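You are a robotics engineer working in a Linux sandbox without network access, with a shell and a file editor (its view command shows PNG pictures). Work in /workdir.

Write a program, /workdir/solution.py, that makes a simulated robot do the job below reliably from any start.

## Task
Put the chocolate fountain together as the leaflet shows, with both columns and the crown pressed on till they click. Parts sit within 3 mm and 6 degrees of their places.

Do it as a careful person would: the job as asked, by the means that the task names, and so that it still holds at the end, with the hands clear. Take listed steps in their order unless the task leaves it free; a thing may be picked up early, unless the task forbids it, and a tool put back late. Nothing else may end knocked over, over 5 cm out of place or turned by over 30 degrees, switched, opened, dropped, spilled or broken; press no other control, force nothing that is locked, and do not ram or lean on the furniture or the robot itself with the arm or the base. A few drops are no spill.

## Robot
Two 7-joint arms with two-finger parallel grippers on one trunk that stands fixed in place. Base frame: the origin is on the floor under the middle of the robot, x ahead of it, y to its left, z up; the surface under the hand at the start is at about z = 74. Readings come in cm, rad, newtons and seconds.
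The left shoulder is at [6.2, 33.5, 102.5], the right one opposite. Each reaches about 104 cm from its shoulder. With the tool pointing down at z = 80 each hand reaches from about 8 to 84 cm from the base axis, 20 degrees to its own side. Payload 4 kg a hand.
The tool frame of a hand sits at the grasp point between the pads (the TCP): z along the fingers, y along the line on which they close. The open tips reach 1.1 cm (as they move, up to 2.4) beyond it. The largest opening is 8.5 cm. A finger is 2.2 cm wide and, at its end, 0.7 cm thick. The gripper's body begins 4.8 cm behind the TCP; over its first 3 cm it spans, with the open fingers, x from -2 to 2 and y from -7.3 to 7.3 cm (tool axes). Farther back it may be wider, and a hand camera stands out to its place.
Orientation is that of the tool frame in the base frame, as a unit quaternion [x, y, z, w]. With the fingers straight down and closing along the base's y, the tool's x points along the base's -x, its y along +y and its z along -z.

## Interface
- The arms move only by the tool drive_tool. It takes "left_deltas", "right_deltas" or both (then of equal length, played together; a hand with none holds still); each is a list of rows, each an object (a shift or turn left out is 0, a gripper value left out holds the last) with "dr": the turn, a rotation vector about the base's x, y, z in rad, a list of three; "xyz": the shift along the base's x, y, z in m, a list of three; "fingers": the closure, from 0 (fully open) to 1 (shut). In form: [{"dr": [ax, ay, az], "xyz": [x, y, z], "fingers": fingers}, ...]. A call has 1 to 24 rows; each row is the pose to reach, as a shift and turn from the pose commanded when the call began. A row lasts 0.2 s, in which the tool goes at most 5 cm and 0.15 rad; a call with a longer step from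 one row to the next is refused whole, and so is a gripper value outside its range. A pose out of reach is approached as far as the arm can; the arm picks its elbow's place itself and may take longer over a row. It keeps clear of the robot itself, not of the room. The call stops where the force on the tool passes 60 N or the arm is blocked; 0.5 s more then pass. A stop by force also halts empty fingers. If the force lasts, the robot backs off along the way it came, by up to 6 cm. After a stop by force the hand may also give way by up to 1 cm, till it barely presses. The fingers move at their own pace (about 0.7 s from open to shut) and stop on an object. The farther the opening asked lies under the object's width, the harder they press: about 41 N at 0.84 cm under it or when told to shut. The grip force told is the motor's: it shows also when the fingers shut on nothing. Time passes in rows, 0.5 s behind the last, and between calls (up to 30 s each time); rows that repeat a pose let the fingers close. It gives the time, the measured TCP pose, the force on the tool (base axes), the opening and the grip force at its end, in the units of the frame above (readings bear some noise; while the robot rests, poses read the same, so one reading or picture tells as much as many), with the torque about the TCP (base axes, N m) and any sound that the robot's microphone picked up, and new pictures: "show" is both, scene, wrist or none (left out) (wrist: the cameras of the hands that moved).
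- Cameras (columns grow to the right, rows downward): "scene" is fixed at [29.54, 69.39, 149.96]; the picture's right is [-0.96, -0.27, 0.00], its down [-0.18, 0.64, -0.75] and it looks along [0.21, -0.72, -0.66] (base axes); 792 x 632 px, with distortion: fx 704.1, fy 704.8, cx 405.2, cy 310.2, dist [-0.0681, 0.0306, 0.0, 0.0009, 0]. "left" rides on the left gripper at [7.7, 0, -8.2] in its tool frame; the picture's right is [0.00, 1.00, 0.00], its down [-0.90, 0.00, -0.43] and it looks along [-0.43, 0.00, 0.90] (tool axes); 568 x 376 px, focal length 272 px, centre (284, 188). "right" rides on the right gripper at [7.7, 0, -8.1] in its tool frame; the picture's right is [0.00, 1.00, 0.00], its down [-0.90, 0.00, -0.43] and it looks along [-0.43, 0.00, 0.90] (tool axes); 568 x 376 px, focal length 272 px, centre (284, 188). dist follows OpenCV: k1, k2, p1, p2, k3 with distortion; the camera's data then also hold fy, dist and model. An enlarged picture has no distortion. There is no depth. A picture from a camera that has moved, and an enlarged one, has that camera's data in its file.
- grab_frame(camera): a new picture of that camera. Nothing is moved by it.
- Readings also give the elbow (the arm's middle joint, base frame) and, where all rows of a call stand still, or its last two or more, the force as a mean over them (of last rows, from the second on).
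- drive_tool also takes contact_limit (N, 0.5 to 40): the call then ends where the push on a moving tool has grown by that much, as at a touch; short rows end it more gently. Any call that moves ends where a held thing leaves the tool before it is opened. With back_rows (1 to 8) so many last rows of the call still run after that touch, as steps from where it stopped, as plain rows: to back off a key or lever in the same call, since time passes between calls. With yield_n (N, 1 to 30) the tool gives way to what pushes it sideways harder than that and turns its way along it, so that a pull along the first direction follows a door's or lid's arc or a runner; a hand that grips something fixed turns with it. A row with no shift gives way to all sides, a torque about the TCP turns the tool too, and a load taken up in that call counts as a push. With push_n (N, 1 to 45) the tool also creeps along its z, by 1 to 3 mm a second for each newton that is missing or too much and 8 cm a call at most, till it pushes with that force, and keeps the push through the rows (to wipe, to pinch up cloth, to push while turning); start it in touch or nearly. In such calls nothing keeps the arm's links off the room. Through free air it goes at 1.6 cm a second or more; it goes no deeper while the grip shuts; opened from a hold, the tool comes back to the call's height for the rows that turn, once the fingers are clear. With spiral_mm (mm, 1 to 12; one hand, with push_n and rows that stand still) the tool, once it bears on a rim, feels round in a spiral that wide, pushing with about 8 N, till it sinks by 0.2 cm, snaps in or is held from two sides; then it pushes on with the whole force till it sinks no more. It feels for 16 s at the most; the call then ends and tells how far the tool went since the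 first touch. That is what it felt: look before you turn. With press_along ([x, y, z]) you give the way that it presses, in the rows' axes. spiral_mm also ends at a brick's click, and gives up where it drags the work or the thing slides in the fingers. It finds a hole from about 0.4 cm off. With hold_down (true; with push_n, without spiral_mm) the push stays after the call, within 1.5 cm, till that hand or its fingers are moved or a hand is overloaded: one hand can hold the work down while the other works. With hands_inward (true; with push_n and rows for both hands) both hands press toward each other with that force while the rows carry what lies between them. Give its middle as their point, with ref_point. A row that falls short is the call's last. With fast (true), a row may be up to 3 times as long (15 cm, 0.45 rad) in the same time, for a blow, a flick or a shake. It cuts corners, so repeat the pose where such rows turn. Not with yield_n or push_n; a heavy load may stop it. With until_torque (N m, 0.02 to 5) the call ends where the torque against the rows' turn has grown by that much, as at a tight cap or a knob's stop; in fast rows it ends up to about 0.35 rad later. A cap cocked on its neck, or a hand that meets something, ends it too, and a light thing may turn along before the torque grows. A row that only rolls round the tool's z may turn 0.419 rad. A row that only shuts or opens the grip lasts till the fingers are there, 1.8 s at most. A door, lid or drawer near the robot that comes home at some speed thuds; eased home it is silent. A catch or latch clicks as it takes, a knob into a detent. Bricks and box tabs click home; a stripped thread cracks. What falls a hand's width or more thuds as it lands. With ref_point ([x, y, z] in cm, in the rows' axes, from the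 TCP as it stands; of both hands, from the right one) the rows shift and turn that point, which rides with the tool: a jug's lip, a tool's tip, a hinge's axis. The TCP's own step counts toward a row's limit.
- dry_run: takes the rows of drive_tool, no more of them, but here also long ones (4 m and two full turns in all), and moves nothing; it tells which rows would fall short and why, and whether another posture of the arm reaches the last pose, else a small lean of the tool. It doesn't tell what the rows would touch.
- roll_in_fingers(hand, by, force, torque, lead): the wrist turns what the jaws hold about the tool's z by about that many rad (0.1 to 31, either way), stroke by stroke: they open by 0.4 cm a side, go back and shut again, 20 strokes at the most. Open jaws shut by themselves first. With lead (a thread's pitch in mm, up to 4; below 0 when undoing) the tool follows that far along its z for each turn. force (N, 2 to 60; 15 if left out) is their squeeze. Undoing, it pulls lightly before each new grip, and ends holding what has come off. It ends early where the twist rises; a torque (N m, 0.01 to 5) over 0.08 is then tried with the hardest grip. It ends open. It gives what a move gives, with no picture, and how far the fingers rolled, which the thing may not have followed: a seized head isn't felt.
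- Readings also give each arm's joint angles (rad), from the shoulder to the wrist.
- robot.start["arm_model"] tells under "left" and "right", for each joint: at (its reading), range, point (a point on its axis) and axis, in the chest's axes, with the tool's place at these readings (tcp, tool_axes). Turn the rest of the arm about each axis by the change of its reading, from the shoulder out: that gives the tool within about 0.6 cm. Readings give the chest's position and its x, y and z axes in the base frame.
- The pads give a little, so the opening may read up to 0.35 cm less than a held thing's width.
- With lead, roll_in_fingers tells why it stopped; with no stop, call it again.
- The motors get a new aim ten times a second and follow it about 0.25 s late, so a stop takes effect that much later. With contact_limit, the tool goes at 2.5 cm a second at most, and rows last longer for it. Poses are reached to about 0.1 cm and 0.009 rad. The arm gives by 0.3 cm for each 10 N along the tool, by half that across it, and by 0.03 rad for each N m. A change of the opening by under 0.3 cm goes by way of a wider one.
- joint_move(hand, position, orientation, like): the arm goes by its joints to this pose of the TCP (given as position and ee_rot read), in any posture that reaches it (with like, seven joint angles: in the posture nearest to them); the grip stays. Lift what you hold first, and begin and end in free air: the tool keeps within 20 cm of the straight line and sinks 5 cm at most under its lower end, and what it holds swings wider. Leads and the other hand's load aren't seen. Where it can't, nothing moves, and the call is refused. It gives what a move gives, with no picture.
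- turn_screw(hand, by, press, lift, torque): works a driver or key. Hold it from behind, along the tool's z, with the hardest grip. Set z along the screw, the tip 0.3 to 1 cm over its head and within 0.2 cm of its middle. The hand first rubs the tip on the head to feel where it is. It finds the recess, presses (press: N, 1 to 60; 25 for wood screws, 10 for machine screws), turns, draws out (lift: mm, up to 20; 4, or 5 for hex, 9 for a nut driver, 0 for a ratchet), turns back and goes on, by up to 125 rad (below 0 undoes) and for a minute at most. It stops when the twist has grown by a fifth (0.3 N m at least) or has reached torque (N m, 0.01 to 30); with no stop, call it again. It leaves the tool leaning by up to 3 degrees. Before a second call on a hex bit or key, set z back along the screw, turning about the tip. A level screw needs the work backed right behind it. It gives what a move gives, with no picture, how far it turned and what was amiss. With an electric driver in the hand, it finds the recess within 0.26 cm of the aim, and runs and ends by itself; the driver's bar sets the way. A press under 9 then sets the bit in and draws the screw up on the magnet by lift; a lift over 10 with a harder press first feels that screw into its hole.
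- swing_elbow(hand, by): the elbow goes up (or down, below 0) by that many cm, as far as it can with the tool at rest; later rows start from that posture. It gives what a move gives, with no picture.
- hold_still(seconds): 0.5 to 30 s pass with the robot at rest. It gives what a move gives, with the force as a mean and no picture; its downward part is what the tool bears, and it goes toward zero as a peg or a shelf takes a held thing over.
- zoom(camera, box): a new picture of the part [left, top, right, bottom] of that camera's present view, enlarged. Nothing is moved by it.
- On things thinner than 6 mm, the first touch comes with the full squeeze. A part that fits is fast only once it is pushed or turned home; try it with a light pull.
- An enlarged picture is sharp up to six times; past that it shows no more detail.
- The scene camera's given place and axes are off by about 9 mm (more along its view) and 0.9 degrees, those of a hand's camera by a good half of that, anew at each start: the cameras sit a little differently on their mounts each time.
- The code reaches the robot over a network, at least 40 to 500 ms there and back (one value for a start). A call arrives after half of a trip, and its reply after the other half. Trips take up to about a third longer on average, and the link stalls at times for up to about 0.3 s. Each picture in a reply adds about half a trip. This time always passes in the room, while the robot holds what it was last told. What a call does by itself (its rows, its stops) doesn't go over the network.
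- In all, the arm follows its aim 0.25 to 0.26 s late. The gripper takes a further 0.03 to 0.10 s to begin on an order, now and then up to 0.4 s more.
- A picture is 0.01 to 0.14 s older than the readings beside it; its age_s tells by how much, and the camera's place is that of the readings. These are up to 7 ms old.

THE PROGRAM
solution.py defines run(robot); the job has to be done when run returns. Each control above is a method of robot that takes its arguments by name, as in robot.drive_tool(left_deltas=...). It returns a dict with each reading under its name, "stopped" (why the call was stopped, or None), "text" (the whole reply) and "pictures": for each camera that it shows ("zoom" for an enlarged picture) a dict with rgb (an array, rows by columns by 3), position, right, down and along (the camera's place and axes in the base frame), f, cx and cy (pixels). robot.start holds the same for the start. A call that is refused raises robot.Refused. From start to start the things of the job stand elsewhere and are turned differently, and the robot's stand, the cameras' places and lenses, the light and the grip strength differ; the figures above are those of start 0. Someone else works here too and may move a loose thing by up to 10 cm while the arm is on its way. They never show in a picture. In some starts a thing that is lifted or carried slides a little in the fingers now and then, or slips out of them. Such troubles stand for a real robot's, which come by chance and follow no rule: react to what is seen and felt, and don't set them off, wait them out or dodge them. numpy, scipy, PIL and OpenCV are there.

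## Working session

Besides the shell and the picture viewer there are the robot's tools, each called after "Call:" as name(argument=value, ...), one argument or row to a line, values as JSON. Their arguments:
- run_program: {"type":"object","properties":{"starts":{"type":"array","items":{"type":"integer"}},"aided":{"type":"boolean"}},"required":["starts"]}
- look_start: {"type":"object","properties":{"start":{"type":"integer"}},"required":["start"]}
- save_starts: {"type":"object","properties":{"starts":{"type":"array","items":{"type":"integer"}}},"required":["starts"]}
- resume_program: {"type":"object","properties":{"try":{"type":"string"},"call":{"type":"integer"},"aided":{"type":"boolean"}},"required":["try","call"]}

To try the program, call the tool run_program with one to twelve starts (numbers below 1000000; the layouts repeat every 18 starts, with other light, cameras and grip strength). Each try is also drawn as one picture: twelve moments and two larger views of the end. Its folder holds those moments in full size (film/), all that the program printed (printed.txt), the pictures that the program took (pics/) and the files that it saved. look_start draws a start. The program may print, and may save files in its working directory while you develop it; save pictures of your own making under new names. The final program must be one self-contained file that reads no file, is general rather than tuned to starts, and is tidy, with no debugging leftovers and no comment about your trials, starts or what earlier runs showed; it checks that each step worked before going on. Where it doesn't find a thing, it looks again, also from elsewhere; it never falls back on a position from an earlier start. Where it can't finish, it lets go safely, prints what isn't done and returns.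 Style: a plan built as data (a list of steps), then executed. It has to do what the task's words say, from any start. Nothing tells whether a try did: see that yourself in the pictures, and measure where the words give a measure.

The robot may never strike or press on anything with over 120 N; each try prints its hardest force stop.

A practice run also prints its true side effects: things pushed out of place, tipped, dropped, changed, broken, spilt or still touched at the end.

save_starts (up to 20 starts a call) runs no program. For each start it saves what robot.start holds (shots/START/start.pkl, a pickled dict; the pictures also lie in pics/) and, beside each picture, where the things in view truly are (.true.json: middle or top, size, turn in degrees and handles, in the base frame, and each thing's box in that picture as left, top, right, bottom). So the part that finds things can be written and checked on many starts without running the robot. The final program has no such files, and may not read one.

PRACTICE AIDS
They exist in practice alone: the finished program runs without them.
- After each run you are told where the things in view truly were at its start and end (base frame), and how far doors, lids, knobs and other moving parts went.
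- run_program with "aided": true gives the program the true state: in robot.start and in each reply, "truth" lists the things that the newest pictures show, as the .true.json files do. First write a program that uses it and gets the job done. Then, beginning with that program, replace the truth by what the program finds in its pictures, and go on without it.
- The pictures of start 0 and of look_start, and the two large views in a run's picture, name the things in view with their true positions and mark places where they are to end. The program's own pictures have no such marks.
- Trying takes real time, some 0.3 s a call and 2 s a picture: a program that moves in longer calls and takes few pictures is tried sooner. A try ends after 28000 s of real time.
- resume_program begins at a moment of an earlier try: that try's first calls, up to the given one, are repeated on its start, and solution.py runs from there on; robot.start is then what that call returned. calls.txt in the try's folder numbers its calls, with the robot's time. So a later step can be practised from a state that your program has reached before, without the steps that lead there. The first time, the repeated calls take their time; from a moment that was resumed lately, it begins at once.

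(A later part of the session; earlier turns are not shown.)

```bash
cd /workdir && cat src/50_bench.py
```

```text
# ---------------------------------------------------------------- the table

SEEN = 0.5
ALL_ROUND = np.arange(0, 2 * np.pi, 0.1)
WIDE_VIEWS = ((0.5, 0.2), (-0.1, -0.15), (-0.3, 0.6), (-1.1, 0.25))
CLOSE_VIEWS = ((-1.1, 0.45), (-0.3, 0.0), (0.3, 0.55))


class Fountain:
    """The parts joined so far as one shape; only those without play on their posts show their edges."""

    FIRM = ("base", "basin", "lower column", "upper column")

    def __init__(self, names):
        self.names = list(names)
        self.height = max(SEATS[name] + SHAPES[name].height for name in names)

    def hides(self, points, eye):
        return np.any([SHAPES[name].hides(points - SEATS[name] * UP, eye - SEATS[name] * UP)
                       for name in self.names], 0)

    def edges(self, eye, spacing):
        curves = [(points + SEATS[name] * UP, tangents) for name in self.names if name in self.FIRM
                  for points, tangents in SHAPES[name].curves(eye - SEATS[name] * UP, spacing)]
        points, tangents = map(np.concatenate, zip(*curves))
        seen = ~self.hides(points, eye)
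        return points[seen], tangents[seen]


class Table:
    """Knows what stands where, and takes the hands about over it."""

    def __init__(self, arms):
        self.arms = arms
        self.level = 74.0
        self.places = {}                  # poses of the base and the loose things
        self.joined = {"base": 0.0}       # what is on the base, and by how much it is turned against it
        self.lost = {}                    # where the things that have to be looked for were last
        self.bare = np.zeros((0, 3))      # points of the table's top that are far from its edges and from clutter
        self.clutter = np.zeros((0, 4))   # posts that stand in for whatever else is on the table

    def shape(self, name):
        return Fountain(self.joined) if name == "base" else SHAPES[name]

    def home(self, name):
        return spun(nudged(self.places["base"], SEATS[name] * UP), self.joined.get(name, 0.0))

    def poses(self):
        return {**self.places, **{name: self.home(name) for name in self.joined if "base" in self.places}}

    def things(self, *but):
        """(shape, pose) of the known things but some; the base stands for all that is on it."""
        return [(SHAPES[name], pose) for name, pose in self.poses().items()
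                if name not in but and not (name in self.joined and "base" in but)]

    def posts(self):
        """Upright cylinders (x, y, top, radius) round the table itself, the clutter and the known things."""
        tops = [(*shape.middle(pose)[:2], transform(pose, shape.surface)[:, 2].max(),
                 shape.radius + shape.height / 2 * np.sin(tilt_of(pose))) for shape, pose in self.things()]
        return np.vstack([(0, 0, self.level, np.inf), self.clutter, *tops])

    def put(self, name, pose):
        """Notes where a thing is; an auger on its peg goes with the stand."""
        if name == "stand" and "auger" in self.places and self.on_peg(self.places["auger"]):
            self.places["auger"] = nudged(self.places["auger"], (pose - self.places["stand"])[:3, 3])
        self.places[name] = pose
        self.lost.pop(name, None)

    def lose(self, name, last):
        self.places.pop(name, None)
        if name != "base":
            self.joined.pop(name, None)
        self.lost[name] = last

    def join(self, name):
        self.joined[name] = yaw_of(self.places.pop(name)) - yaw_of(self.places["base"])

    def standing(self, name):
        """Whether a thing stands upright on the table, where its rims give it away."""
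        return name in RIMS and tilt_of(self.places[name]) < 0.05 and self.places[name][2, 3] < self.level + 0.5

    def on_peg(self, pose):
        return "stand" in self.places and norm(pose[:3, 3] - on_axis(self.places["stand"], STAND_HEIGHT)) < 0.6

    def on_post(self, pose):
        """Whether a part at this pose is threaded on the fountain."""
        x, y, height = (pose - self.places["base"])[:3, 3]
        return np.hypot(x, y) < 1.3 and height < Fountain(self.joined).height and tilt_of(pose) < 0.5

    # ---- choosing poses

    def safe_height(self):
        return self.level + max(Fountain(self.joined).height, 17.0) + 6.0

    def crowding(self, balls, things):
        """0 for balls in free air, more the nearer they come to things, infinite if they touch one or the table."""
        gap = min([2.5] + [(shape.distance(transform(inverse(pose), balls[:, :3])) - balls[:, 3]).min()
                           for shape, pose in things])
        headroom = (balls[:, 2] - balls[:, 3]).min() - self.level
        if min(gap, headroom) < 0.15:
            return np.inf
        return (2.5 - gap) ** 2 / 2 + max(0.5 - headroom, 0) * 3 + max(rise_over(balls, self.clutter, 0.5), 0)

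    def cost(self, hand, tool, opening, things):
        """How awkward it is to bring a hand to a pose; infinite if it can't be done."""
        poses = [tool, backed(tool, 3.5), backed(tool, 7), raised(backed(tool, 7), self.safe_height())]
        across = max(-SIDE[hand] * tool[1, 3], 0)
        if across > 36 or np.isinf(self.arms.strain(hand, tool)):
            return np.inf
        return (max(self.arms.strain(hand, pose) for pose in poses) + (across / 20) ** 2
                + self.crowding(balls_at(poses[:3], hand_balls(opening)), things)
                + 0.5 - 0.5 * np.cos(yaw_of(tool) - 0.7 * self.arms.bearing(hand, tool[:3, 3])))

    def best_spin(self, hand, pose, grip, opening, but, spins=ALL_ROUND):
        """The cost and tool pose of the best way round a part's axis, for a tool pose given in its frame."""
        things, tools = self.things(*but), [spun(pose, spin) @ grip for spin in spins]
        return cheapest((self.cost(hand, tool, opening, things), tool) for tool in tools)

    # ---- getting about

    def travel(self, hand, target, load=()):
        """Takes a hand up, across and down to a pose; load is the points, in tool axes, of what it holds."""
        arms, tool = self.arms, self.arms.tool(hand)
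        if norm((target - tool)[:2, 3]) > 1.5 or norm(turn_between(tool, target)) > 0.1:
            balls = np.vstack([hand_balls(round(arms.opening(hand), 1)), *[(*point, 0) for point in load]])
            pace, floor = (2.0, 0) if len(load) else (3.5, self.safe_height())
            way, posts = arms.way(hand, target, pace), self.posts()
            needs = np.array([pose[2, 3] + rise_over(balls_at([pose], balls), posts, 4.5) + 2.5 for pose in way])
            needs[[0, -1]] = np.maximum(needs, way[:, 2, 3].clip(floor))[[0, -1]]
            way[:, 2, 3] = np.minimum(np.maximum.accumulate(needs), np.maximum.accumulate(needs[::-1])[::-1])
            self.cross(hand, way, pace)
        if norm((target - arms.tool(hand))[:3, 3]) > 0.5:
            arms.reach(hand, target)

    def cross(self, hand, way, pace):
        """Follows a way through free air; if the arm's posture doesn't let it, it goes by the joints, high up."""
        arms = self.arms
        if norm((way[0] - arms.tool(hand))[:3, 3]) > 0.5 and not arms.move(hand, way[0], pace=2.0):
            raise Trouble("the hand can't rise")
        arms.follow(hand, way[1:], pace)
        arms.raise_elbow(hand)
        if not arms.arrived(hand, way[-1]):
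            arms.move(hand, raised(arms.tool(hand), self.level + 37), pace=pace)
            ends = [raised(way[-1], self.level + height) for height in (37, 33, 29)]
            arms.swing(hand, next((end for end in ends if np.isfinite(arms.strain(hand, end))), way[-1]))

    def park(self, hand):
        rest = leaning(0.5 * SIDE[hand], 0.6, (50, 60 * SIDE[hand], self.level + 42))
        if norm((rest - self.arms.tool(hand))[:3, 3]) > 3:
            self.travel(hand, rest)

    # ---- looking

    def look_at(self, target, distance, slant, yaw, hand=None):
        """A view of the target from slant off the vertical, or as near to that as the arm can get."""
        arms, hand = self.arms, hand or ("left" if target[1] >= 0 else "right")
        for ease in np.linspace(0, 1, 11):
            heading = (1 - ease) * yaw * SIDE[hand] + ease * arms.bearing(hand, target)
            tip = slant + ease ** 2 * (0.15 - slant)
            lens = target + (distance + 8 * ease) * ring(-np.sin(tip), np.cos(tip), heading)
            tool = leaning(heading, tip + 0.35, lens) @ pose_of(-LENS)
            crowding = self.crowding(balls_at([tool], hand_balls(FULL_OPENING)), self.things())
            if arms.strain(hand, tool) + crowding < 0.9:
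                break
        self.park(OTHER[hand])
        self.travel(hand, tool)
        if arms.opening(hand) < FULL_OPENING - 0.5:
            arms.set_opening(hand, FULL_OPENING)
        return arms.look(hand)

    def views_round(self, target, distance, angles, hand=None):
        return (self.look_at(target, distance, slant, yaw, hand) for yaw, slant in angles)

    def survey(self):
        """Finds the parts and, from seeing them from several sides, how the cameras sit on the hands."""
        arms, views = self.arms, []
        for hand in HANDS:
            arms.move(hand, raised(arms.tool(hand), self.level + 34))
            arms.swing(hand, leaning(0.0, 0.6, (58, 32 * SIDE[hand], self.level + 38)))
            views.append(arms.look(hand))
        for hand in HANDS:
            self.travel(hand, leaning(0.0, 0.35, (42, 17 * SIDE[hand], self.level + 40)))
            views.append(arms.look(hand))
        spots = [group[0][1].pose[:2, 3] for group in identify(views, RIMS, self.level, 1.0).values()]
        if not spots:
            raise Trouble("no part of the fountain is to be seen")
        middle = np.array([*np.median(spots, 0), self.level])
        for hand in HANDS:
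            views += self.views_round(middle + (0, 14 * SIDE[hand], 0), 40, WIDE_VIEWS, hand)
        places, self.level = calibrate(views, identify(views, RIMS, self.level, 1.0), arms.mounts, self.level)
        self.places = {name: pose for name, pose in places.items()
                       if sum(judge([view], SHAPES[name], pose).share > SEEN for view in views) >= 2}
        if "stand" in self.places:
            self.put("auger", nudged(self.places["stand"], STAND_HEIGHT * UP))
        self.lost = {name: pose_of(middle) for name in (*RIMS, "auger") if name not in self.places}
        self.map_clutter(views)

    def map_clutter(self, views):
        """Finds the bare table by its colour; what hides it is taken to be tall, and taller towards its middle."""
        x, y = np.mgrid[10:112, -70:72]
        cells, votes = np.dstack([x, y, np.full(x.shape, self.level)]), np.zeros(x.shape)
        room = np.min([norm(cells - pose[:3, 3]) - shape.radius for shape, pose in self.things()], 0, initial=99)
        for view in views:
            pixels = view.project(cells)
            seen, hues = sample(view.clear_area(), pixels) > 0.99, unit(sample(cv2.blur(view.image, (5, 5)), pixels))
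            near = seen & (room > 1) & (room < 5)
            if near.sum() > 300:
                votes += seen & (norm(hues - np.median(hues[near], 0)) < 0.035)
        bare = cv2.medianBlur(np.uint8((votes >= 2) | (room < 2)), 5)
        self.bare = cells[cv2.distanceTransform(bare, cv2.DIST_L2, 3) > 9]
        depth = cv2.distanceTransform(1 - bare, cv2.DIST_L2, 3)
        hidden = (np.cumsum(bare, 0) > 4) & (depth > 0) & (depth < 12) & (x % 2 == 0) & (y % 2 == 0)
        self.clutter = np.dstack([x, y, self.level + np.minimum(8 + 2 * depth, 27), np.ones(x.shape)])[hidden]

    def confirm(self, view, name, covers=(), tolerance=0.0):
        """Tells whether a thing is still about where it was last seen, and follows it if that is over tolerance off."""
        shape, known, covers = self.shape(name), self.places[name], [*covers, *self.things(name)]
        if self.standing(name):
            sighting, least = fit([view], shape, snap([view], shape, known, 0.6, covers), LEVEL_SLACK, covers), 0.45
        else:
            sighting, least = fit([view], shape, snap([view], shape, known, 0.3, covers, False), SHIFT_SLACK, covers), 0.3
        note("confirm", name, sighting)
        shift = (sighting.pose - known)[:3, 3] * (1, 1, 0)
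        if sighting.share > least and norm(shift) > tolerance and self.standing(name):
            self.put(name, nudged(known, shift))
        return sighting.share > least

    def discover(self, view, name, last, reach=13):
        """Looks all over a view for an upright thing, up to reach from its last pose; tells whether it is there."""
        telltale = "basin" if name == "base" and "basin" in self.joined else name
        level = self.level + (SEATS[telltale] if name == "base" else 0)
        for sighting in sorted(spot(view, telltale, level, 0.02), key=lambda sighting: -sighting.evidence):
            place = sighting.pose[:2, 3]
            note("discover", name, sighting)
            if (sighting.share > SEEN + 0.05 and norm(place - last[:2, 3]) < reach
                    and all(norm(place - pose[:2, 3]) > 3 for _, pose in self.things(name, "auger"))):
                self.put(name, pose_of([*place, self.level], yaw_of(last) * UP))
                return True
        return False

    def review(self, view, wanted=None):
        """Makes sure that the things which should show in a view, and the wanted one, have stayed where they were."""
        changed = []
        for name, pose in list(self.places.items()):
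            standing, outline = self.standing(name), Outline(view, self.shape(name), pose, self.things(name))
            if name == wanted or (standing and len(outline.points) > 0.6 * outline.whole):
                found = (self.confirm(view, name, tolerance=0.35 * (name != wanted))
                         or (standing and self.discover(view, name, pose)))
                if name == wanted and not found:
                    self.lose(name, pose)
                if name in self.lost or norm((self.places[name] - pose)[:2, 3]) > 0.7:
                    changed.append(name)
        if changed:
            raise Trouble(f"the {changed[0]} isn't where it was")

    def examine(self, name, guess):
        """Measures a part's whole pose in enlarged pictures from several sides; tells whether it is there."""
        shape, covers = SHAPES[name], self.things(name)
        views, closes = zip(*[(view, self.arms.look_closely(view, transform(guess, shape.surface), 1.5))
                              for view in self.views_round(shape.middle(guess), 32, CLOSE_VIEWS)])
        pose, share = measure(views, closes, shape, guess, covers)
        note("examine <", pose, float(share))
        if share > SEEN + 0.05:
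            gap = transform(pose, shape.surface)[:, 2].min() - self.level
            self.put(name, nudged(pose, -gap * (gap < 0.35) * UP))
        else:
            self.lose(name, self.lost.get(name, guess))
        return name in self.places

    def audit(self, views):
        """Gives up the things that should show in these views and don't: a falling part may have struck them."""
        for name, pose in self.poses().items():
            if (name in self.places and name in RIMS) or name == list(self.joined)[-1]:
                sighting = fit(views, self.shape(name), pose, LEVEL_SLACK, self.things(name))
                note("audit", name, sighting)
                if sighting.in_view > 100 and sighting.share < 0.25:
                    self.lose(name, pose)

    def guesses(self, views, name, centre):
        """The likeliest poses of a part that may have come to rest any way."""
        shape, known = SHAPES[name], self.things()
        poses = hunt([EdgeMap(view, known) for view in views], shape, centre, self.level, known)
        poses += [self.lost[name]] + [nudged(self.places[under], height * UP) for under, height in
                                      (("base", SEATS[name]), ("stand", STAND_HEIGHT)) if under in self.places]
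        if name in RIMS:
            poses += [sighting.pose for view in views for sighting in spot(view, name, self.level, 0.02, 2)]
        sightings = [fit(views, shape, pose, FREE_SLACK, known) for pose in poses
                     if all(norm(shape.middle(pose) - other.middle(place)) > 2.5 for other, place in self.things("base"))]
        sightings.sort(key=lambda sighting: -sighting.share * sighting.matched ** 0.25)
        note("guesses", sightings)
        return [sighting.pose for sighting in sightings[:2] if sighting.share > 0.33]

    def search(self):
        """Looks for the first of the lost things round its last place, then all over the table."""
        name = next(name for name in SHAPES if name in self.lost)
        for centre in np.array([self.lost[name][:2, 3], (55, 0), (55, 30), (55, -30)]):
            views = list(self.views_round(np.array([*centre, self.level]), 42, WIDE_VIEWS))
            self.audit(views)
            if name in ("base", "stand"):
                finds = (self.discover(view, name, self.lost[name], np.inf) for view in views)
            else:
                finds = (self.examine(name, guess) for guess in self.guesses(views, name, centre))
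            if any(finds):
                return
        raise Trouble(f"the {name} is nowhere to be seen")

    def measure_spindle(self):
        """Finds the base's axis, and how its square drive is turned."""
        shape, view = SHAPES["spindle"], self.look_at(on_axis(self.places["base"], 9.5), 21, 0.2, -0.4)
        self.review(view, "base")
        base = self.places["base"]
        close = self.arms.look_closely(view, [on_axis(base, 9.0)], 2.0)
        covers = [(SHAPES[name], self.home(name)) for name in self.joined if name != "base"]
        guesses = [snap([close], shape, spun(base, yaw), 0.25, covers) for yaw in np.arange(9) * np.pi / 18]
        best = best_of(fit([close], shape, guess, (0.1, 0.1, 0.02, 0, 0, 0.2), covers) for guess in guesses)
        note("spindle", best)
        if best.share < 0.3:
            raise Trouble("the spindle isn't to be seen")
        self.put("base", pose_of([*best.pose[:2, 3], self.level], yaw_of(best.pose) * UP))
```

```bash
cd /workdir && cat src/60_job.py
```

```text
# ---------------------------------------------------------------- one step

HANDOVER_COST = 5.0
QUARTERS = np.arange(4) * np.pi / 2


class Fitting:
    """One attempt at a step of the plan."""

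    def __init__(self, table, step):
        self.table, self.arms, self.step, self.shape = table, table.arms, step, SHAPES[step.part]
        self.hand = self.hold = None
        self.openings = {}    # with which each hand came to the part
        self.held = None      # the part's pose in the tool's frame
        self.origin = None    # where the part was picked up

    def run(self):
        try:
            self.approach()
            self.take_hold()
            if self.hold is not self.step.hold or not self.table.on_post(self.origin):
                self.lift()
                if self.hold is not self.step.hold:
                    self.hand_over()
                self.carry()
            self.thread()
        except Trouble:
            if self.hand in self.arms.loads:
                self.set_down()
            raise
        finally:
            self.let_go()
        self.check()

    def pose(self):
        return self.arms.tool(self.hand) @ self.held

    def bring(self, pose):
        self.table.travel(self.hand, pose @ inverse(self.held), transform(self.held, self.shape.surface))

    def withdraw(self, hand, distance):
        self.arms.set_opening(hand, self.openings[hand])
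        self.arms.move(hand, backed(self.arms.tool(hand), distance), pace=1.5)

    # ---- picking up

    def best_placing(self, hand, grip):
        step, table = self.step, self.table
        return table.best_spin(hand, table.home(step.part), grip, step.hold.opening, (step.part, "base"),
                               QUARTERS if step.keyed else ALL_ROUND)

    def grips(self, holds):
        """Yields the cost, hand, hold and tool pose of the ways to pick the part up."""
        step, table = self.step, self.table
        pose = table.places[step.part]
        for hand, hold in product(HANDS, holds):
            choices = ALL_ROUND[:, None] if step.keyed and hold is step.hold else [ALL_ROUND]
            for (rank, lean), spins in product(enumerate(hold.leans), choices):
                cost, tool = table.best_spin(hand, pose, hold.grip(lean), hold.opening, [step.part], spins)
                grip = inverse(pose) @ tool
                if np.isfinite(cost) and hold is step.hold:
                    cost += self.best_placing(hand, grip)[0]
                elif np.isfinite(cost):
                    cost += HANDOVER_COST if len(next(self.free_grips(OTHER[hand], grip, hold.opening), ())) else np.inf
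                yield cost + rank / len(hold.leans) + 3 * (1 - hold.depth), hand, hold, tool

    def best_grip(self):
        direct = cheapest(self.grips([self.step.hold]))
        return direct if direct[0] < HANDOVER_COST else cheapest([direct, *self.grips(self.step.rescues)])

    def approach(self):
        """Brings the open fingers round the part, making sure on the way that nothing has been moved."""
        arms, table, step = self.arms, self.table, self.step
        if step.post == "spindle" and norm((table.places[step.part] - table.places["base"])[:2, 3]) > 9:
            table.measure_spindle()
        if step.keyed and not table.examine(step.part, table.places[step.part]):
            raise Trouble("it isn't where it was")
        cost, hand, self.hold, tool = self.best_grip()
        note("cost", float(cost), hand, self.hold.height, "lean", np.pi - tilt_of(inverse(table.places[step.part]) @ tool))
        if np.isinf(cost):
            table.lose(step.part, table.places[step.part])
            raise Trouble("no hand can grip it where it is")
        self.held = inverse(tool) @ table.places[step.part]
        table.park(OTHER[hand])
        table.travel(hand, raised(backed(tool, 7), table.safe_height()))
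        table.review(arms.look(hand))
        self.hand, self.openings[hand] = hand, self.hold.opening
        arms.set_opening(hand, self.hold.opening)
        arms.reach(hand, backed(tool, 7))
        table.review(arms.look(hand), step.part)
        self.close_in(hand, table.places[step.part], inverse(self.held))

    def close_in(self, hand, pose, grip):
        self.arms.reach(hand, backed(pose @ grip, 0.3))
        self.arms.settle(hand, pose @ grip)
        views, covers = [self.arms.look(hand)], self.table.things(self.step.part)
        sighting = fit(views, self.shape, snap(views, self.shape, pose, 0.25, covers, False), SHIFT_SLACK, covers)
        note("between", sighting, (sighting.pose - pose)[:3, 3])
        if sighting.in_view > 60 and sighting.share < 0.25:
            self.arms.move(hand, backed(pose @ grip, 7), pace=1.5)
            raise Trouble("it isn't between the fingers")

    def take_hold(self):
        self.origin = self.table.places.pop(self.step.part)
        self.arms.grip(self.hand, self.hold.width)
        self.held = inverse(self.arms.tool(self.hand)) @ self.origin

    def lift(self):
        self.arms.shift(self.hand, 2.5 * UP, pace=0.4)
        self.look_in_hand()

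    def look_at_mouth(self, view):
        step, pose = self.step, view.tool @ self.held
        ends = [on_axis(pose, step.mouth), on_axis(pose, min(self.shape.height, step.hold.height + 0.6))]
        return self.arms.look_closely(view, ends, step.hold.width / 2 + 0.8)

    def look_in_hand(self, least=0.0):
        """Measures the part in the fingers, of which at least this share has to show; gives the view."""
        view = self.arms.look(self.hand)
        pose, pads = view.tool @ self.held, view.tool @ self.hold.pads
        close = self.look_at_mouth(view) if self.step.keyed and self.hold is self.step.hold else view
        sighting = find_in_fingers(view, close, self.shape, pose, pads, self.table.things())
        note("in hand", sighting, "moved", (inverse(pads) @ sighting.pose @ inverse(pose) @ pads)[:3, 3], np.degrees(turn_between(pose, sighting.pose) @ pads[:3, :3]))
        if sighting.share < least:
            raise Trouble("it isn't to be seen in the fingers")
        if sighting.share > 0.45:
            self.held = inverse(view.tool) @ sighting.pose
        return view

    # ---- passing a fallen part to the other hand

    def free_grips(self, taker, taken, opening):
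        """Yields the step's own grips that are left for one hand while the other has taken one."""
        hold, giver = self.step.hold, balls_at([taken], hand_balls(opening))
        for lean, spin in product(hold.leans[:2], ALL_ROUND[::4]):
            grip = pose_of(turn=spin * UP) @ hold.grip(lean)
            balls = balls_at([backed(grip, distance) for distance in (0, 2, 5, 10)], hand_balls(hold.opening))
            gap = (cdist(balls[:, :3], giver[:, :3]) - balls[:, 3:] - giver[:, 3]).min()
            if gap > 0.3 and np.isfinite(self.best_placing(taker, grip)[0]):
                yield grip

    def meetings(self, taker):
        """Yields the cost, the part's pose and the taker's grip for places over the table where the hands can meet."""
        arms, table, giver = self.arms, self.table, self.hand
        dice, posts = np.random.default_rng(0), table.posts()
        grips = list(self.free_grips(taker, inverse(self.held), self.hold.opening))
        for _ in range(1000 if grips and len(table.bare) else 0):
            yaw, lean, roll, height = dice.uniform((0, 0.2, -np.pi, 10), (2, 1.5, np.pi, 40))
            tool = spun(leaning(-SIDE[giver] * yaw, lean, dice.choice(table.bare) + height * UP), roll)
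            pose = tool @ self.held
            for grip in grips if arms.strain(giver, tool) < 1.5 else ():
                tools = {giver: tool, taker: pose @ grip}
                spread = on_axis(tools["left"], -WRIST_TO_TCP)[1] - on_axis(tools["right"], -WRIST_TO_TCP)[1]
                if spread < 24 or tools[taker][2, 2] > 0.2 or arms.strain(taker, tools[taker]) > 1.5:
                    continue
                ways = [(hand, backed(tools[hand], distance)) for hand in HANDS for distance in (0, 12)]
                balls = np.vstack([balls_at([way for _, way in ways], hand_balls(FULL_OPENING)),
                                   (*self.shape.middle(pose), self.shape.height / 2)])
                if rise_over(balls, posts, 4.5) < -3:
                    yield sum(arms.strain(*way) for way in ways) + height / 20 - spread / 30, pose, grip

    def hand_over(self):
        arms, table, hold, giver, taker = self.arms, self.table, self.step.hold, self.hand, OTHER[self.hand]
        cost, pose, grip = cheapest([(np.inf, None, None), *self.meetings(taker)])
        note("meeting", float(cost), pose)
        if np.isinf(cost):
            raise Trouble("the other hand can't take it")
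        self.bring(pose)
        self.look_in_hand()
        self.openings[taker] = hold.opening
        try:
            arms.set_opening(taker, hold.opening)
            table.travel(taker, backed(self.pose() @ grip, 12))
            self.close_in(taker, self.pose(), grip)
            arms.grip(taker, hold.width)
            self.hand, self.hold, self.held = taker, hold, inverse(arms.tool(taker)) @ self.pose()
        finally:
            self.withdraw(OTHER[self.hand], 12)
            table.park(OTHER[self.hand])
        self.look_in_hand()

    # ---- putting on

    def look_at_post(self, view):
        """Measures the fountain's axis on the post itself; tells whether that showed well enough."""
        table, post = self.table, self.step.post
        shape, home = SHAPES[post], table.home(post)
        covers = [(self.shape, view.tool @ self.held)]
        covers += [(SHAPES[name], table.home(name)) for name in table.joined if name not in ("base", post)]
        sighting = fit([view], shape, snap([view], shape, home, 0.15, covers), LEVEL_SLACK, covers)
        note("post", sighting)
        seen = sighting.share > 0.4 and sighting.matched > 20
        if seen:
            table.put("base", nudged(table.places["base"], [*(sighting.pose - home)[:2, 3], 0]))
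        return seen

    def carry(self):
        """Brings the part to just over the fountain's top, stopping short first for a look past it."""
        table, step = self.table, self.step
        cost, tool = self.best_placing(self.hand, inverse(self.held))
        if np.isinf(cost):
            raise Trouble("the hand can't bring it to the base as it holds it")
        top = Fountain(table.joined).height
        short = self.shape.radius + 1.5 if "basin" in table.joined else 0.0
        self.bring(nudged(raised(tool @ self.held, table.level + top + 2.5), ring(-short, 0.0, yaw_of(tool))))
        if short:
            view = self.look_in_hand()
            if not table.confirm(view, "base", [(self.shape, self.pose())]):
                table.lost["base"] = table.places["base"]
                raise Trouble("the base isn't where it was")
            self.look_at_post(self.arms.look_closely(view, [on_axis(table.places["base"], POST_TOPS[step.post])], 2.5))
            self.arms.move(self.hand, self.aim(self.mouth_height()), pace=2.0)
        self.lower(top + 0.8)

    def mouth_height(self):
        return on_axis(self.pose(), self.step.mouth)[2] - self.table.level

    def aim(self, height, offset=(0, 0, 0)):
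        """The tool's pose that has the part's mouth on the fountain's axis, at a height over the table."""
        goal = on_axis(self.table.places["base"], height) + offset
        return nudged(self.arms.tool(self.hand), goal - on_axis(self.pose(), self.step.mouth))

    def lower(self, height, offset=(0, 0, 0)):
        """Takes the part's mouth down the axis to a height; tells whether nothing was in the way."""
        return self.arms.move(self.hand, self.aim(height, offset), pace=0.5, contact_limit=4)

    def askew(self, pose):
        """By how much a keyed part is turned against the spindle's square."""
        return self.step.keyed * wrapped(yaw_of(pose) - yaw_of(self.table.places["base"]), np.pi / 2)

    def line_up(self, twist):
        """Sets the part upright and square, but for a twist, and measures it and the post."""
        for last in (False, False, True):
            view = self.look_in_hand(least=0.45)
            pose = view.tool @ self.held
            righting, spin = turn_onto(pose[:3, 2], UP), twist - self.askew(pose)
            if last or (norm(righting) < 0.012 and abs(spin) < 0.025):
                break
            mouth = on_axis(pose, self.step.mouth)
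            self.arms.move(self.hand, nudged(view.tool, turn=righting + spin * UP, about=mouth), contact_limit=6)
        if not self.look_at_post(self.look_at_mouth(view)) and "basin" not in self.table.joined:
            raise Trouble("the spindle doesn't show through the basin's hole")

    def thread(self):
        """Slides the part down its post to the seat, or to the catch; where it snags, it tries again beside."""
        arms, step = self.arms, self.step
        entry, end = POST_TOPS[step.post] + 0.3, step.seat + step.mouth + step.catch
        tries = [(np.zeros(3), twist) for twist in ((0, 0.26, -0.26, 0.52, -0.52, 0.76) if step.keyed else (0, 0))]
        for offset, twist in tries + [(offset, 0) for offset in ring(0.17, 0.0, np.arange(6) * np.pi / 3)]:
            self.line_up(twist)
            free = True
            if self.mouth_height() > entry:
                arms.settle(self.hand, self.aim(self.mouth_height(), offset))
                free = self.lower(entry, offset)
            if free:
                arms.settle(self.hand, self.aim(self.mouth_height(), offset), 0.05)
                arms.shift(self.hand, min(end - self.mouth_height(), 0) * UP, pace=0.25, contact_limit=5)
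            if self.mouth_height() > end + 0.2:
                self.look_in_hand()
            note("above end", float(self.mouth_height() - end), free)
            if self.mouth_height() <= end + 0.2:
                return
            arms.shift(self.hand, (1.0 + max(entry - self.mouth_height(), 0)) * UP, pace=0.4)
        raise Trouble("it doesn't slide down to its seat")

    def let_go(self):
        """Frees the hand; a part that it has touched counts as lost till it is seen again."""
        if self.origin is not None:
            self.table.lose(self.step.part, self.pose())
        if self.hand:
            self.withdraw(self.hand, 7)

    def check(self):
        """Makes sure that the part has stayed on its seat."""
        table, name = self.table, self.step.part
        home, view = table.home(name), self.arms.look(self.hand)
        home = spun(home, yaw_of(table.lost[name]) - yaw_of(home))
        sighting = fit([view], self.shape, home, (0.2, 0.2, 0.1, 0.03, 0.03, 0), table.things())
        note("after", sighting, (sighting.pose - home)[:3, 3])
        if sighting.share < 0.3 or norm((sighting.pose - home)[:3, 3]) > 0.7 or tilt_of(sighting.pose) > 0.1:
            raise Trouble("it doesn't sit on its seat")
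        table.put(name, home)
        if self.step.keyed and not (table.examine(name, home) and abs(self.askew(table.places[name])) < 0.07):
            raise Trouble("it doesn't sit square on the spindle")
        table.join(name)
        table.confirm(view, "base")

    def set_down(self):
        """Puts the part back as it was found, or else upright on a bare spot nearby."""
        arms, table = self.arms, self.table
        posts, grip = table.posts(), inverse(self.held)
        spots = table.bare[(cdist(table.bare[:, :2], posts[:, :2]) - posts[:, 3]).min(1) > self.shape.radius + 4]
        poses = [self.origin] * (not table.on_peg(self.origin))
        poses += [pose_of(spot, yaw_of(self.pose()) * UP) for spot in spots[np.argsort(norm(spots - self.pose()[:3, 3]))]]
        pose = next((pose for pose in poses if np.isfinite(table.cost(self.hand, pose @ grip, self.hold.opening, table.things()))), self.origin)
        self.bring(nudged(pose, 2 * UP))
        arms.settle(self.hand, nudged(pose @ grip, 2 * UP))
        arms.shift(self.hand, -2.2 * UP, pace=0.25, contact_limit=4)


# ---------------------------------------------------------------- the job

PATIENCE = 4


def push_home(table, step, firmness):
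    """Pushes on a part till something is heard; tells whether it bore the whole force in silence."""
    arms, push = table.arms, step.push
    cost, tool, hand = cheapest((*table.best_spin(hand, table.home(step.part), push.tool, push.opening, ["base"]), hand)
                                for hand in HANDS)
    if np.isinf(cost):
        raise Trouble(f"no hand can push on the {step.part}")
    direction = ring(np.sin(push.slant), -np.cos(push.slant), yaw_of(tool))
    far, near = nudged(tool, -6 * direction), nudged(tool, -0.7 * direction)
    table.park(OTHER[hand])
    table.travel(hand, raised(far, table.safe_height()))
    arms.set_opening(hand, 1.6 * push.opening)
    try:
        arms.reach(hand, far)
        arms.reach(hand, near)
        arms.settle(hand, near)
        arms.set_opening(hand, push.opening)
        return arms.press(hand, direction, 1.4 + 0.3 * firmness, firmness * push.force)
    finally:
        arms.shift(hand, -direction, pace=0.5)
        arms.set_opening(hand, 1.6 * push.opening)
        arms.shift(hand, -6 * direction, pace=1.5)


def click_joints(table):
    """Pushes on the newest joint, then on all from the top down, till each has clicked and none has popped since.

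    Two clicks at once sound as one, so joints that all bear the firmest push in silence are home too.
    """
    arms = table.arms
    steps = list({step.push.joint: step for step in PLAN if step.push and step.part in table.joined}.values())[::-1]
    if arms.clicks >= len(steps):
        return
    for chosen, firmness in [(steps[:1], 1)] + [(steps, firmness) for firmness in (1, 1, 1.5, 2)]:
        firm = all([push_home(table, step, firmness) for step in chosen])
        note("clicks", arms.clicks, len(steps), firm)
        if arms.clicks >= len(steps) or (firm and firmness == 2):
            arms.clicks = len(steps)
            break
    table.audit([table.look_at(table.home(steps[0].part)[:3, 3], 30, 0.4, -0.4)])
    if arms.clicks < len(steps):
        raise Trouble("a joint doesn't click")


def execute(table, plan):
    """Works through the plan, taking a step again after trouble unless the same trouble keeps coming back."""
    troubles, done = Counter(), set()
    while pending := [step for step in plan if step.part not in done]:
        step = pending[0]
        try:
            if table.lost:
                table.search()
            elif step.part not in table.joined:
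                Fitting(table, step).run()
            else:
                click_joints(table)
                done.add(step.part)
        except Trouble as trouble:
            report = f"{step.part}: {trouble}"
            print(report)
            troubles[report] += 1
            if troubles[report] == PATIENCE:
                return [step.part for step in pending]
        done &= table.joined.keys()
    return []


def run(robot):
    table, left_over = Table(Arms(robot)), [step.part for step in PLAN]
    try:
        table.survey()
        left_over = execute(table, PLAN)
    except Trouble as trouble:
        print(trouble)
    for hand in sorted(HANDS, key=lambda hand: table.arms.tool(hand)[2, 3]):
        with suppress(Trouble):
            table.park(hand)
    print(f"Not done: {', '.join(left_over)}." if left_over else "The fountain is together.")
```

```bash
cd /workdir && cat dev/t13.py dev/common.py dev/hook.py dev/drop.py dev/sum.sh dev/ed.py; tail -30 dev/t9.py
```

```text
exec(open('/workdir/dev/common.py').read())
import re,time
dice=np.random.default_rng(0)
from collections import defaultdict
R=defaultdict(list); t0=time.time(); N=0
for d in sorted(glob.glob('/workdir/runs/029_*')+glob.glob('/workdir/runs/030_start1[05]')+glob.glob('/workdir/runs/023_start1[4567]')):
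    r=os.path.basename(d); g=z=None
    for l in open(d+'/log.txt'):
        if l.startswith('> run'): st=[s for s in PLAN if s.part==l[6:].strip()][0]
        if m:=re.search(r'grab v(\d+)',l): g=int(m[1])
        if m:=re.search(r'zoom v(\d+)',l): z=int(m[1])
        m=re.search(r'in hand <\[(.*?)\]y(.*?)t(.*?) ',l)
        if m and float(m[3])<0.5 and (st.keyed or dice.random()<0.3):
            P=pose_of(np.array(m[1].split(),float),np.radians(float(m[2]))*UP); v=runview(r,g); c=runview(r,z) if st.keyed else v
            pads=v.tool@st.hold.pads; G=pads@pose_of(turn=(0,dice.normal(0,.025),0))@inverse(pads)@nudged(spun(P,dice.normal(0,.25)),dice.uniform(0.2,.8)*UP)
            s=find_in_fingers(v,c,SHAPES[st.part],G,pads,[]); N+=1
            R[st.part].append((norm((s.pose-P)[:2,3]),abs(s.pose[2,3]-P[2,3]),s.share))
for k,v in R.items(): v=np.array(v); print(k,len(v),'xy',np.sort(v[:,0])[-4:].round(2),'z',np.sort(v[:,1])[-6:].round(2),'share',np.sort(v[:,2])[:3].round(2))
print((time.time()-t0)/N)
import json, glob, os, sys, pickle
from PIL import Image
for _f in sorted(glob.glob('/workdir/src/*.py')): exec(compile(open(_f).read(),_f,'exec'))
np.set_printoptions(suppress=True,precision=3,linewidth=170)
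def loadview(f,h,mounts):
    d=json.load(open(f+'.json')); d['rgb']=np.array(Image.open(f+'.png').convert('RGB'))
    G=np.eye(4);G[:3]=np.column_stack([d[k] for k in ("right","down","along","position")])
    M=np.eye(4);M[:3]=np.column_stack([[0,1,0],[-.9028,0,-.43],[-.43,0,.9028],[7.69,0,-8.12 if h=='left' else -8.2]])
    v=View(d,h,G@inverse(M),d.get('width',8.5),mounts); v.name=f; v.rgb=d['rgb']; v.meta=d
    return v
def draw(v,items,k=1,mask=False):
    im=v.rgb.copy() if hasattr(v,'rgb') else v.image.astype(np.uint8)
    if k!=1: im=cv2.resize(im,None,fx=k,fy=k,interpolation=cv2.INTER_CUBIC)
    if mask:
        cs,_=cv2.findContours(cv2.resize(v.clear_area(),None,fx=k,fy=k).astype(np.uint8),cv2.RETR_LIST,cv2.CHAIN_APPROX_SIMPLE); cv2.drawContours(im,cs,-1,(0,255,255),1)
    for it in items:
        for q in Outline(v,*it).pixels: cv2.circle(im,tuple(int(c) for c in ((q+.5)*k-.5)*16),10,(0,0,255) if it[0] in (SHAPES['base'],SHAPES['spindle']) else (255,0,0),-1,cv2.LINE_AA,4)
    return im
def sheet(ims,cols,out='/workdir/v/a.png'):
    ims=list(ims)
    while len(ims)%cols: ims.append(ims[0]*0)
    Image.fromarray(np.vstack([np.hstack(ims[i:i+cols]) for i in range(0,len(ims),cols)])).save(out)
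TN={'base':'fountain base','stand':'peg stand','basin':'fountain basin','auger':'fountain auger','lower column':'lower fountain column','upper column':'upper fountain column','large tier':'large fountain tier','middle tier':'middle fountain tier','small tier':'small fountain tier','crown':'fountain crown'}
def mvec(m): return np.r_[m[:3,3],Rotation.from_matrix(m[:3,:3]).as_rotvec()*100]

def runview(run,n,mounts=None):
    f=f'/workdir/runs/{run}/v{n}'
    meta,hand,tool,opening,m,truth=pickle.load(open(f+'.pkl','rb')); meta['rgb']=np.array(Image.open(f+'.png').convert('RGB'))
    v=View(meta,hand,tool,opening,m if mounts is None else mounts); v.rgb=meta['rgb']; v.n=n
    v.truth={k:t for k,nm in TN.items() for t in (truth or []) if t['name']==nm}
    return v
def note(*a): pass


# ================= development logging (not part of the solution)
import json as _json, pickle as _pickle, time as _time, traceback as _tb
from PIL import Image as _Image
np.set_printoptions(suppress=True, precision=2, linewidth=200)
_L = {'n': 0, 'depth': 0, 'calls': 0, 'quiet': 0}
def note(*a):
    with open('log.txt', 'a') as f: print('  ' * _L['depth'] + ' '.join(_fmt(x) for x in a), file=f)
def _fmt(x):
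    if isinstance(x, Sighting): return f'<{_fmt(x.pose)} {x.matched}/{x.in_view}={x.share:.2f}>'
    if isinstance(x, np.ndarray) and x.shape == (4, 4): return f'{x[:3,3]}y{np.degrees(yaw_of(x)):.1f}t{np.degrees(tilt_of(x)):.1f}'
    if isinstance(x, View): return f'v{getattr(x,"n","")}'
    if isinstance(x, Step): return x.part
    if isinstance(x, Shape): return [k for k, v in SHAPES.items() if v is x][0]
    if isinstance(x, (list, tuple)): return '(' + ','.join(_fmt(y) for y in x[:4]) + ')'
    if isinstance(x, dict): return '{' + ', '.join(f'{k}:{_fmt(v)}' for k, v in x.items()) + '}'
    if isinstance(x, float): return f'{x:.3f}'
    return str(x)[:400]
def _trace(cls, name):
    f = getattr(cls, name)
    def g(self, *a, **k):
        note('>', name, *[x for x in a if not callable(x)], *([self.step.part] if name == 'run' else [])); _L['depth'] += 1
        try: r = f(self, *a, **k)
        except Exception as e:
            _L['depth'] -= 1; note('!', name, repr(e)); raise
        _L['depth'] -= 1
        if r is not None: note('<', name, r)
        if name == 'survey': note('level', float(self.level), *[np.r_[m[:3,3], 100*Rotation.from_matrix(m[:3,:3]).as_rotvec()] for m in self.arms.mounts.values()]); [note(k, v) for k, v in self.places.items()]
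        return r
    setattr(cls, name, g)
_SKIP = {'shape','home','things','poses','posts','crowding','safe_height','cost','best_spin','best_placing','put','on_peg','on_post','confirm','discover','pose','aim','mouth_height','cross','travel','park','views_round','lower','look_in_hand','look_at_post','grips','free_grips','meetings','askew','bring','look_at','guesses','map_clutter','audit','look_at_mouth','lose','withdraw','join','review','standing','best_grip'}
for _c in [globals()[n] for n in ('Table','Fitting') if n in globals()]:
    for _n, _f in list(vars(_c).items()):
        if type(_f).__name__ == 'function' and not _n.startswith('_') and _n not in _SKIP: _trace(_c, _n)
_vinit = View.__init__
def _vi(self, picture, hand, tool, opening, mounts):
    _vinit(self, picture, hand, tool, opening, mounts)
    _L['n'] += 1; self.n = _L['n']
    _Image.fromarray(picture['rgb']).save(f'v{self.n}.png', compress_level=1)
    _pickle.dump(({k: v for k, v in picture.items() if k != 'rgb'}, hand, tool, opening, dict(mounts), _L.get('truth')), open(f'v{self.n}.pkl', 'wb'))
View.__init__ = _vi
_call = Arms.call
def _c2(self, control, **k):
    try: r = _call(self, control, **k)
    except Exception as e:
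        note('REFUSED', control, repr(e)); raise
    _L['calls'] += 1
    if 'truth' in r: _L['truth'] = r['truth']
    if control in ('zoom', 'grab_frame'):
        note(f"#{_L['calls']}", control[:4], f"v{_L['n']+1}", *[l for l in r['text'].split('\n') if 'heard' in l]); return r
    h = k.get('hand') or ('left' if 'left_deltas' in k else 'right' if 'right_deltas' in k else _L.get('h', 'left')); _L['h'] = h
    rows = k.get(h + '_deltas', [{}])
    extra = [l.replace("the force on the tool changed by as much as was asked; the commanded pose now lies on the row's line, as far along as the tool got", 'TOUCH') for l in r['text'].split('\n') if not l.startswith(('left_', 'right_', 'chest', 'time', 'left joints', 'right joints'))]
    note(f"#{_L['calls']}", control[:5], h[0], np.array(rows[-1].get('xyz', [])) * 100, {a: b for a, b in k.items() if a in ('contact_limit', 'push_n', 'spiral_mm', 'by')} or '', '->', self.tool(h), 'F', np.array(r[h + '_ft_force']), 'w', r[h + '_grip_width'], 'g', round(r[h + '_gripper_force']),
         *(['q', np.array(r[h + '_joint angles'])] if len(rows) > 4 and 'contact_limit' not in k or control != 'drive_tool' else []), *['| ' + e for e in extra])
    return r
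Arms.call = _c2

# ---- dev only: lets parts go on the way, to exercise the recovery
_DROPS = {'auger', 'lower column', 'upper column', 'crown'}
_D = {'armed': False, 'dice': None}
_carry, _cross = Fitting.carry, Table.cross
def _carry2(self):
    if _D['dice'] is None: _D['dice'] = np.random.default_rng(int(self.table.level * 1e5))
    _D['armed'] = self.step.part in _DROPS and self.step.part; _DROPS.discard(self.step.part)
    return _carry(self)
def _cross2(self, hand, way, pace):
    if not _D['armed']: return _cross(self, hand, way, pace)
    part, _D['armed'] = _D['armed'], False; d = _D['dice']; a = self.arms
    path = [a.tool(hand)]
    for w in way:
        n = int(norm((w - path[-1])[:3, 3]) / 1.5) + 1; l = path[-1]; path += [between(l, w, (i + 1) / n) for i in range(n)]
    k = d.integers(3, len(path))
    a.follow(hand, path[1:k + 1], 2.0)
    a.move(hand, nudged(a.tool(hand), UP, turn=ring(0.6 if part == 'crown' else 0.25, 0.0, d.uniform(0, 7))))
    note('DROP', part, a.tool(hand))
    a.set_opening(hand, a.opening(hand) + 1.5); a.call('hold_still', seconds=2)
    raise Trouble('dev drop')
Fitting.carry, Table.cross = _carry2, _cross2
_search = Table.search
def _search2(self):
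    name = next(n for n in SHAPES if n in self.lost)
    try: return _search(self)
    except Trouble as t:
        if 'nowhere' in str(t): globals()['PATIENCE'] = 1
        raise
    finally:
        note('TRUE', name, *[(x['centre'], x['tilt'], x['yaw']) for x in _L.get('truth', []) if all(w in x['name'] for w in name.split()) and 'fountain' in x['name']], 'FOUND', *([SHAPES[name].middle(self.places[name]), self.places[name]] if name in self.places else []))
Table.search = _search2
#!/bin/sh
# sum.sh NNN : events of each try of a run
for d in /workdir/runs/$1_*; do echo "== $(basename $d)"; grep -E "heard|left the tool|REFUSED|^! |DROP|TRUE|meeting|> run|stopped" $d/log.txt | sed -E 's/ q \[[^]]*\]//; s/^ *//; s/the commanded pose.*//; s/drive (.) \[[^]]*\] (\{[^}]*\})? ->/\1/; s/y-?[0-9.]+t[0-9.]+ / /; s/stopped in row ([0-9]+) \([a-z ]*\):/r\1/' | awk '/^> run/{printf "%s ", substr($3,1,3); next} /heard: snap$/{printf "(snap%s) ", $1; next} {print ""; print "   " substr($0,1,170)}'; echo; done
def sub(f,a,b):
    f='/workdir/'+f; s=open(f).read(); assert s.count(a)==1,(f,s.count(a),a); open(f,'w').write(s.replace(a,b))
def span(f,a,b,new):
    f='/workdir/'+f; s=open(f).read(); assert s.count(a)==1,(f,s.count(a),a); i=s.index(a); j=s.index(b,i+1) if b else len(s); open(f,'w').write(s[:i]+new+s[j:])
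# offline feasibility of grips and handovers
exec(open('/workdir/dev/common.py').read())
import time
class R: start=pickle.load(open(sorted(glob.glob('/workdir/shots/*/start.pkl'))[0],'rb'))
def table_of(r):
    m=runview(r,13).mounts; views=[runview(r,n,m) for n in range(1,13)]; T={}
    for v in views: T.update(v.truth)
    t=Table(Arms(R)); t.places={k:pose_of([*x['centre'][:2],x['foot_top_z'][0]]) for k,x in T.items()}; t.map_clutter(views); return t
if __name__=='__main__':
  for r in sorted(glob.glob('/workdir/runs/023_*')):
    t=table_of(os.path.basename(r)); out=[]; t0=time.time()
    for st in PLAN:
        c,h,hold,tool=cheapest(Fitting(t,st).grips()); out.append(f"{c:.1f}{h[0]}{'' if hold is st.hold else 'H'}/{np.pi-tilt_of(tool):.2f}"); t.join(st.part)
    print(r[-7:],*out,len(t.clutter),len(t.bare),round(time.time()-t0))
  a=t.arms; T=leaning(2.5,0.5,(60,10,90)); w=a.way('left',T,3); print(abs(w[-1]-T).max(),abs(w[0]-a.tool('left')).max(),abs(a.way('right',T,3)[-1]-T).max())
```

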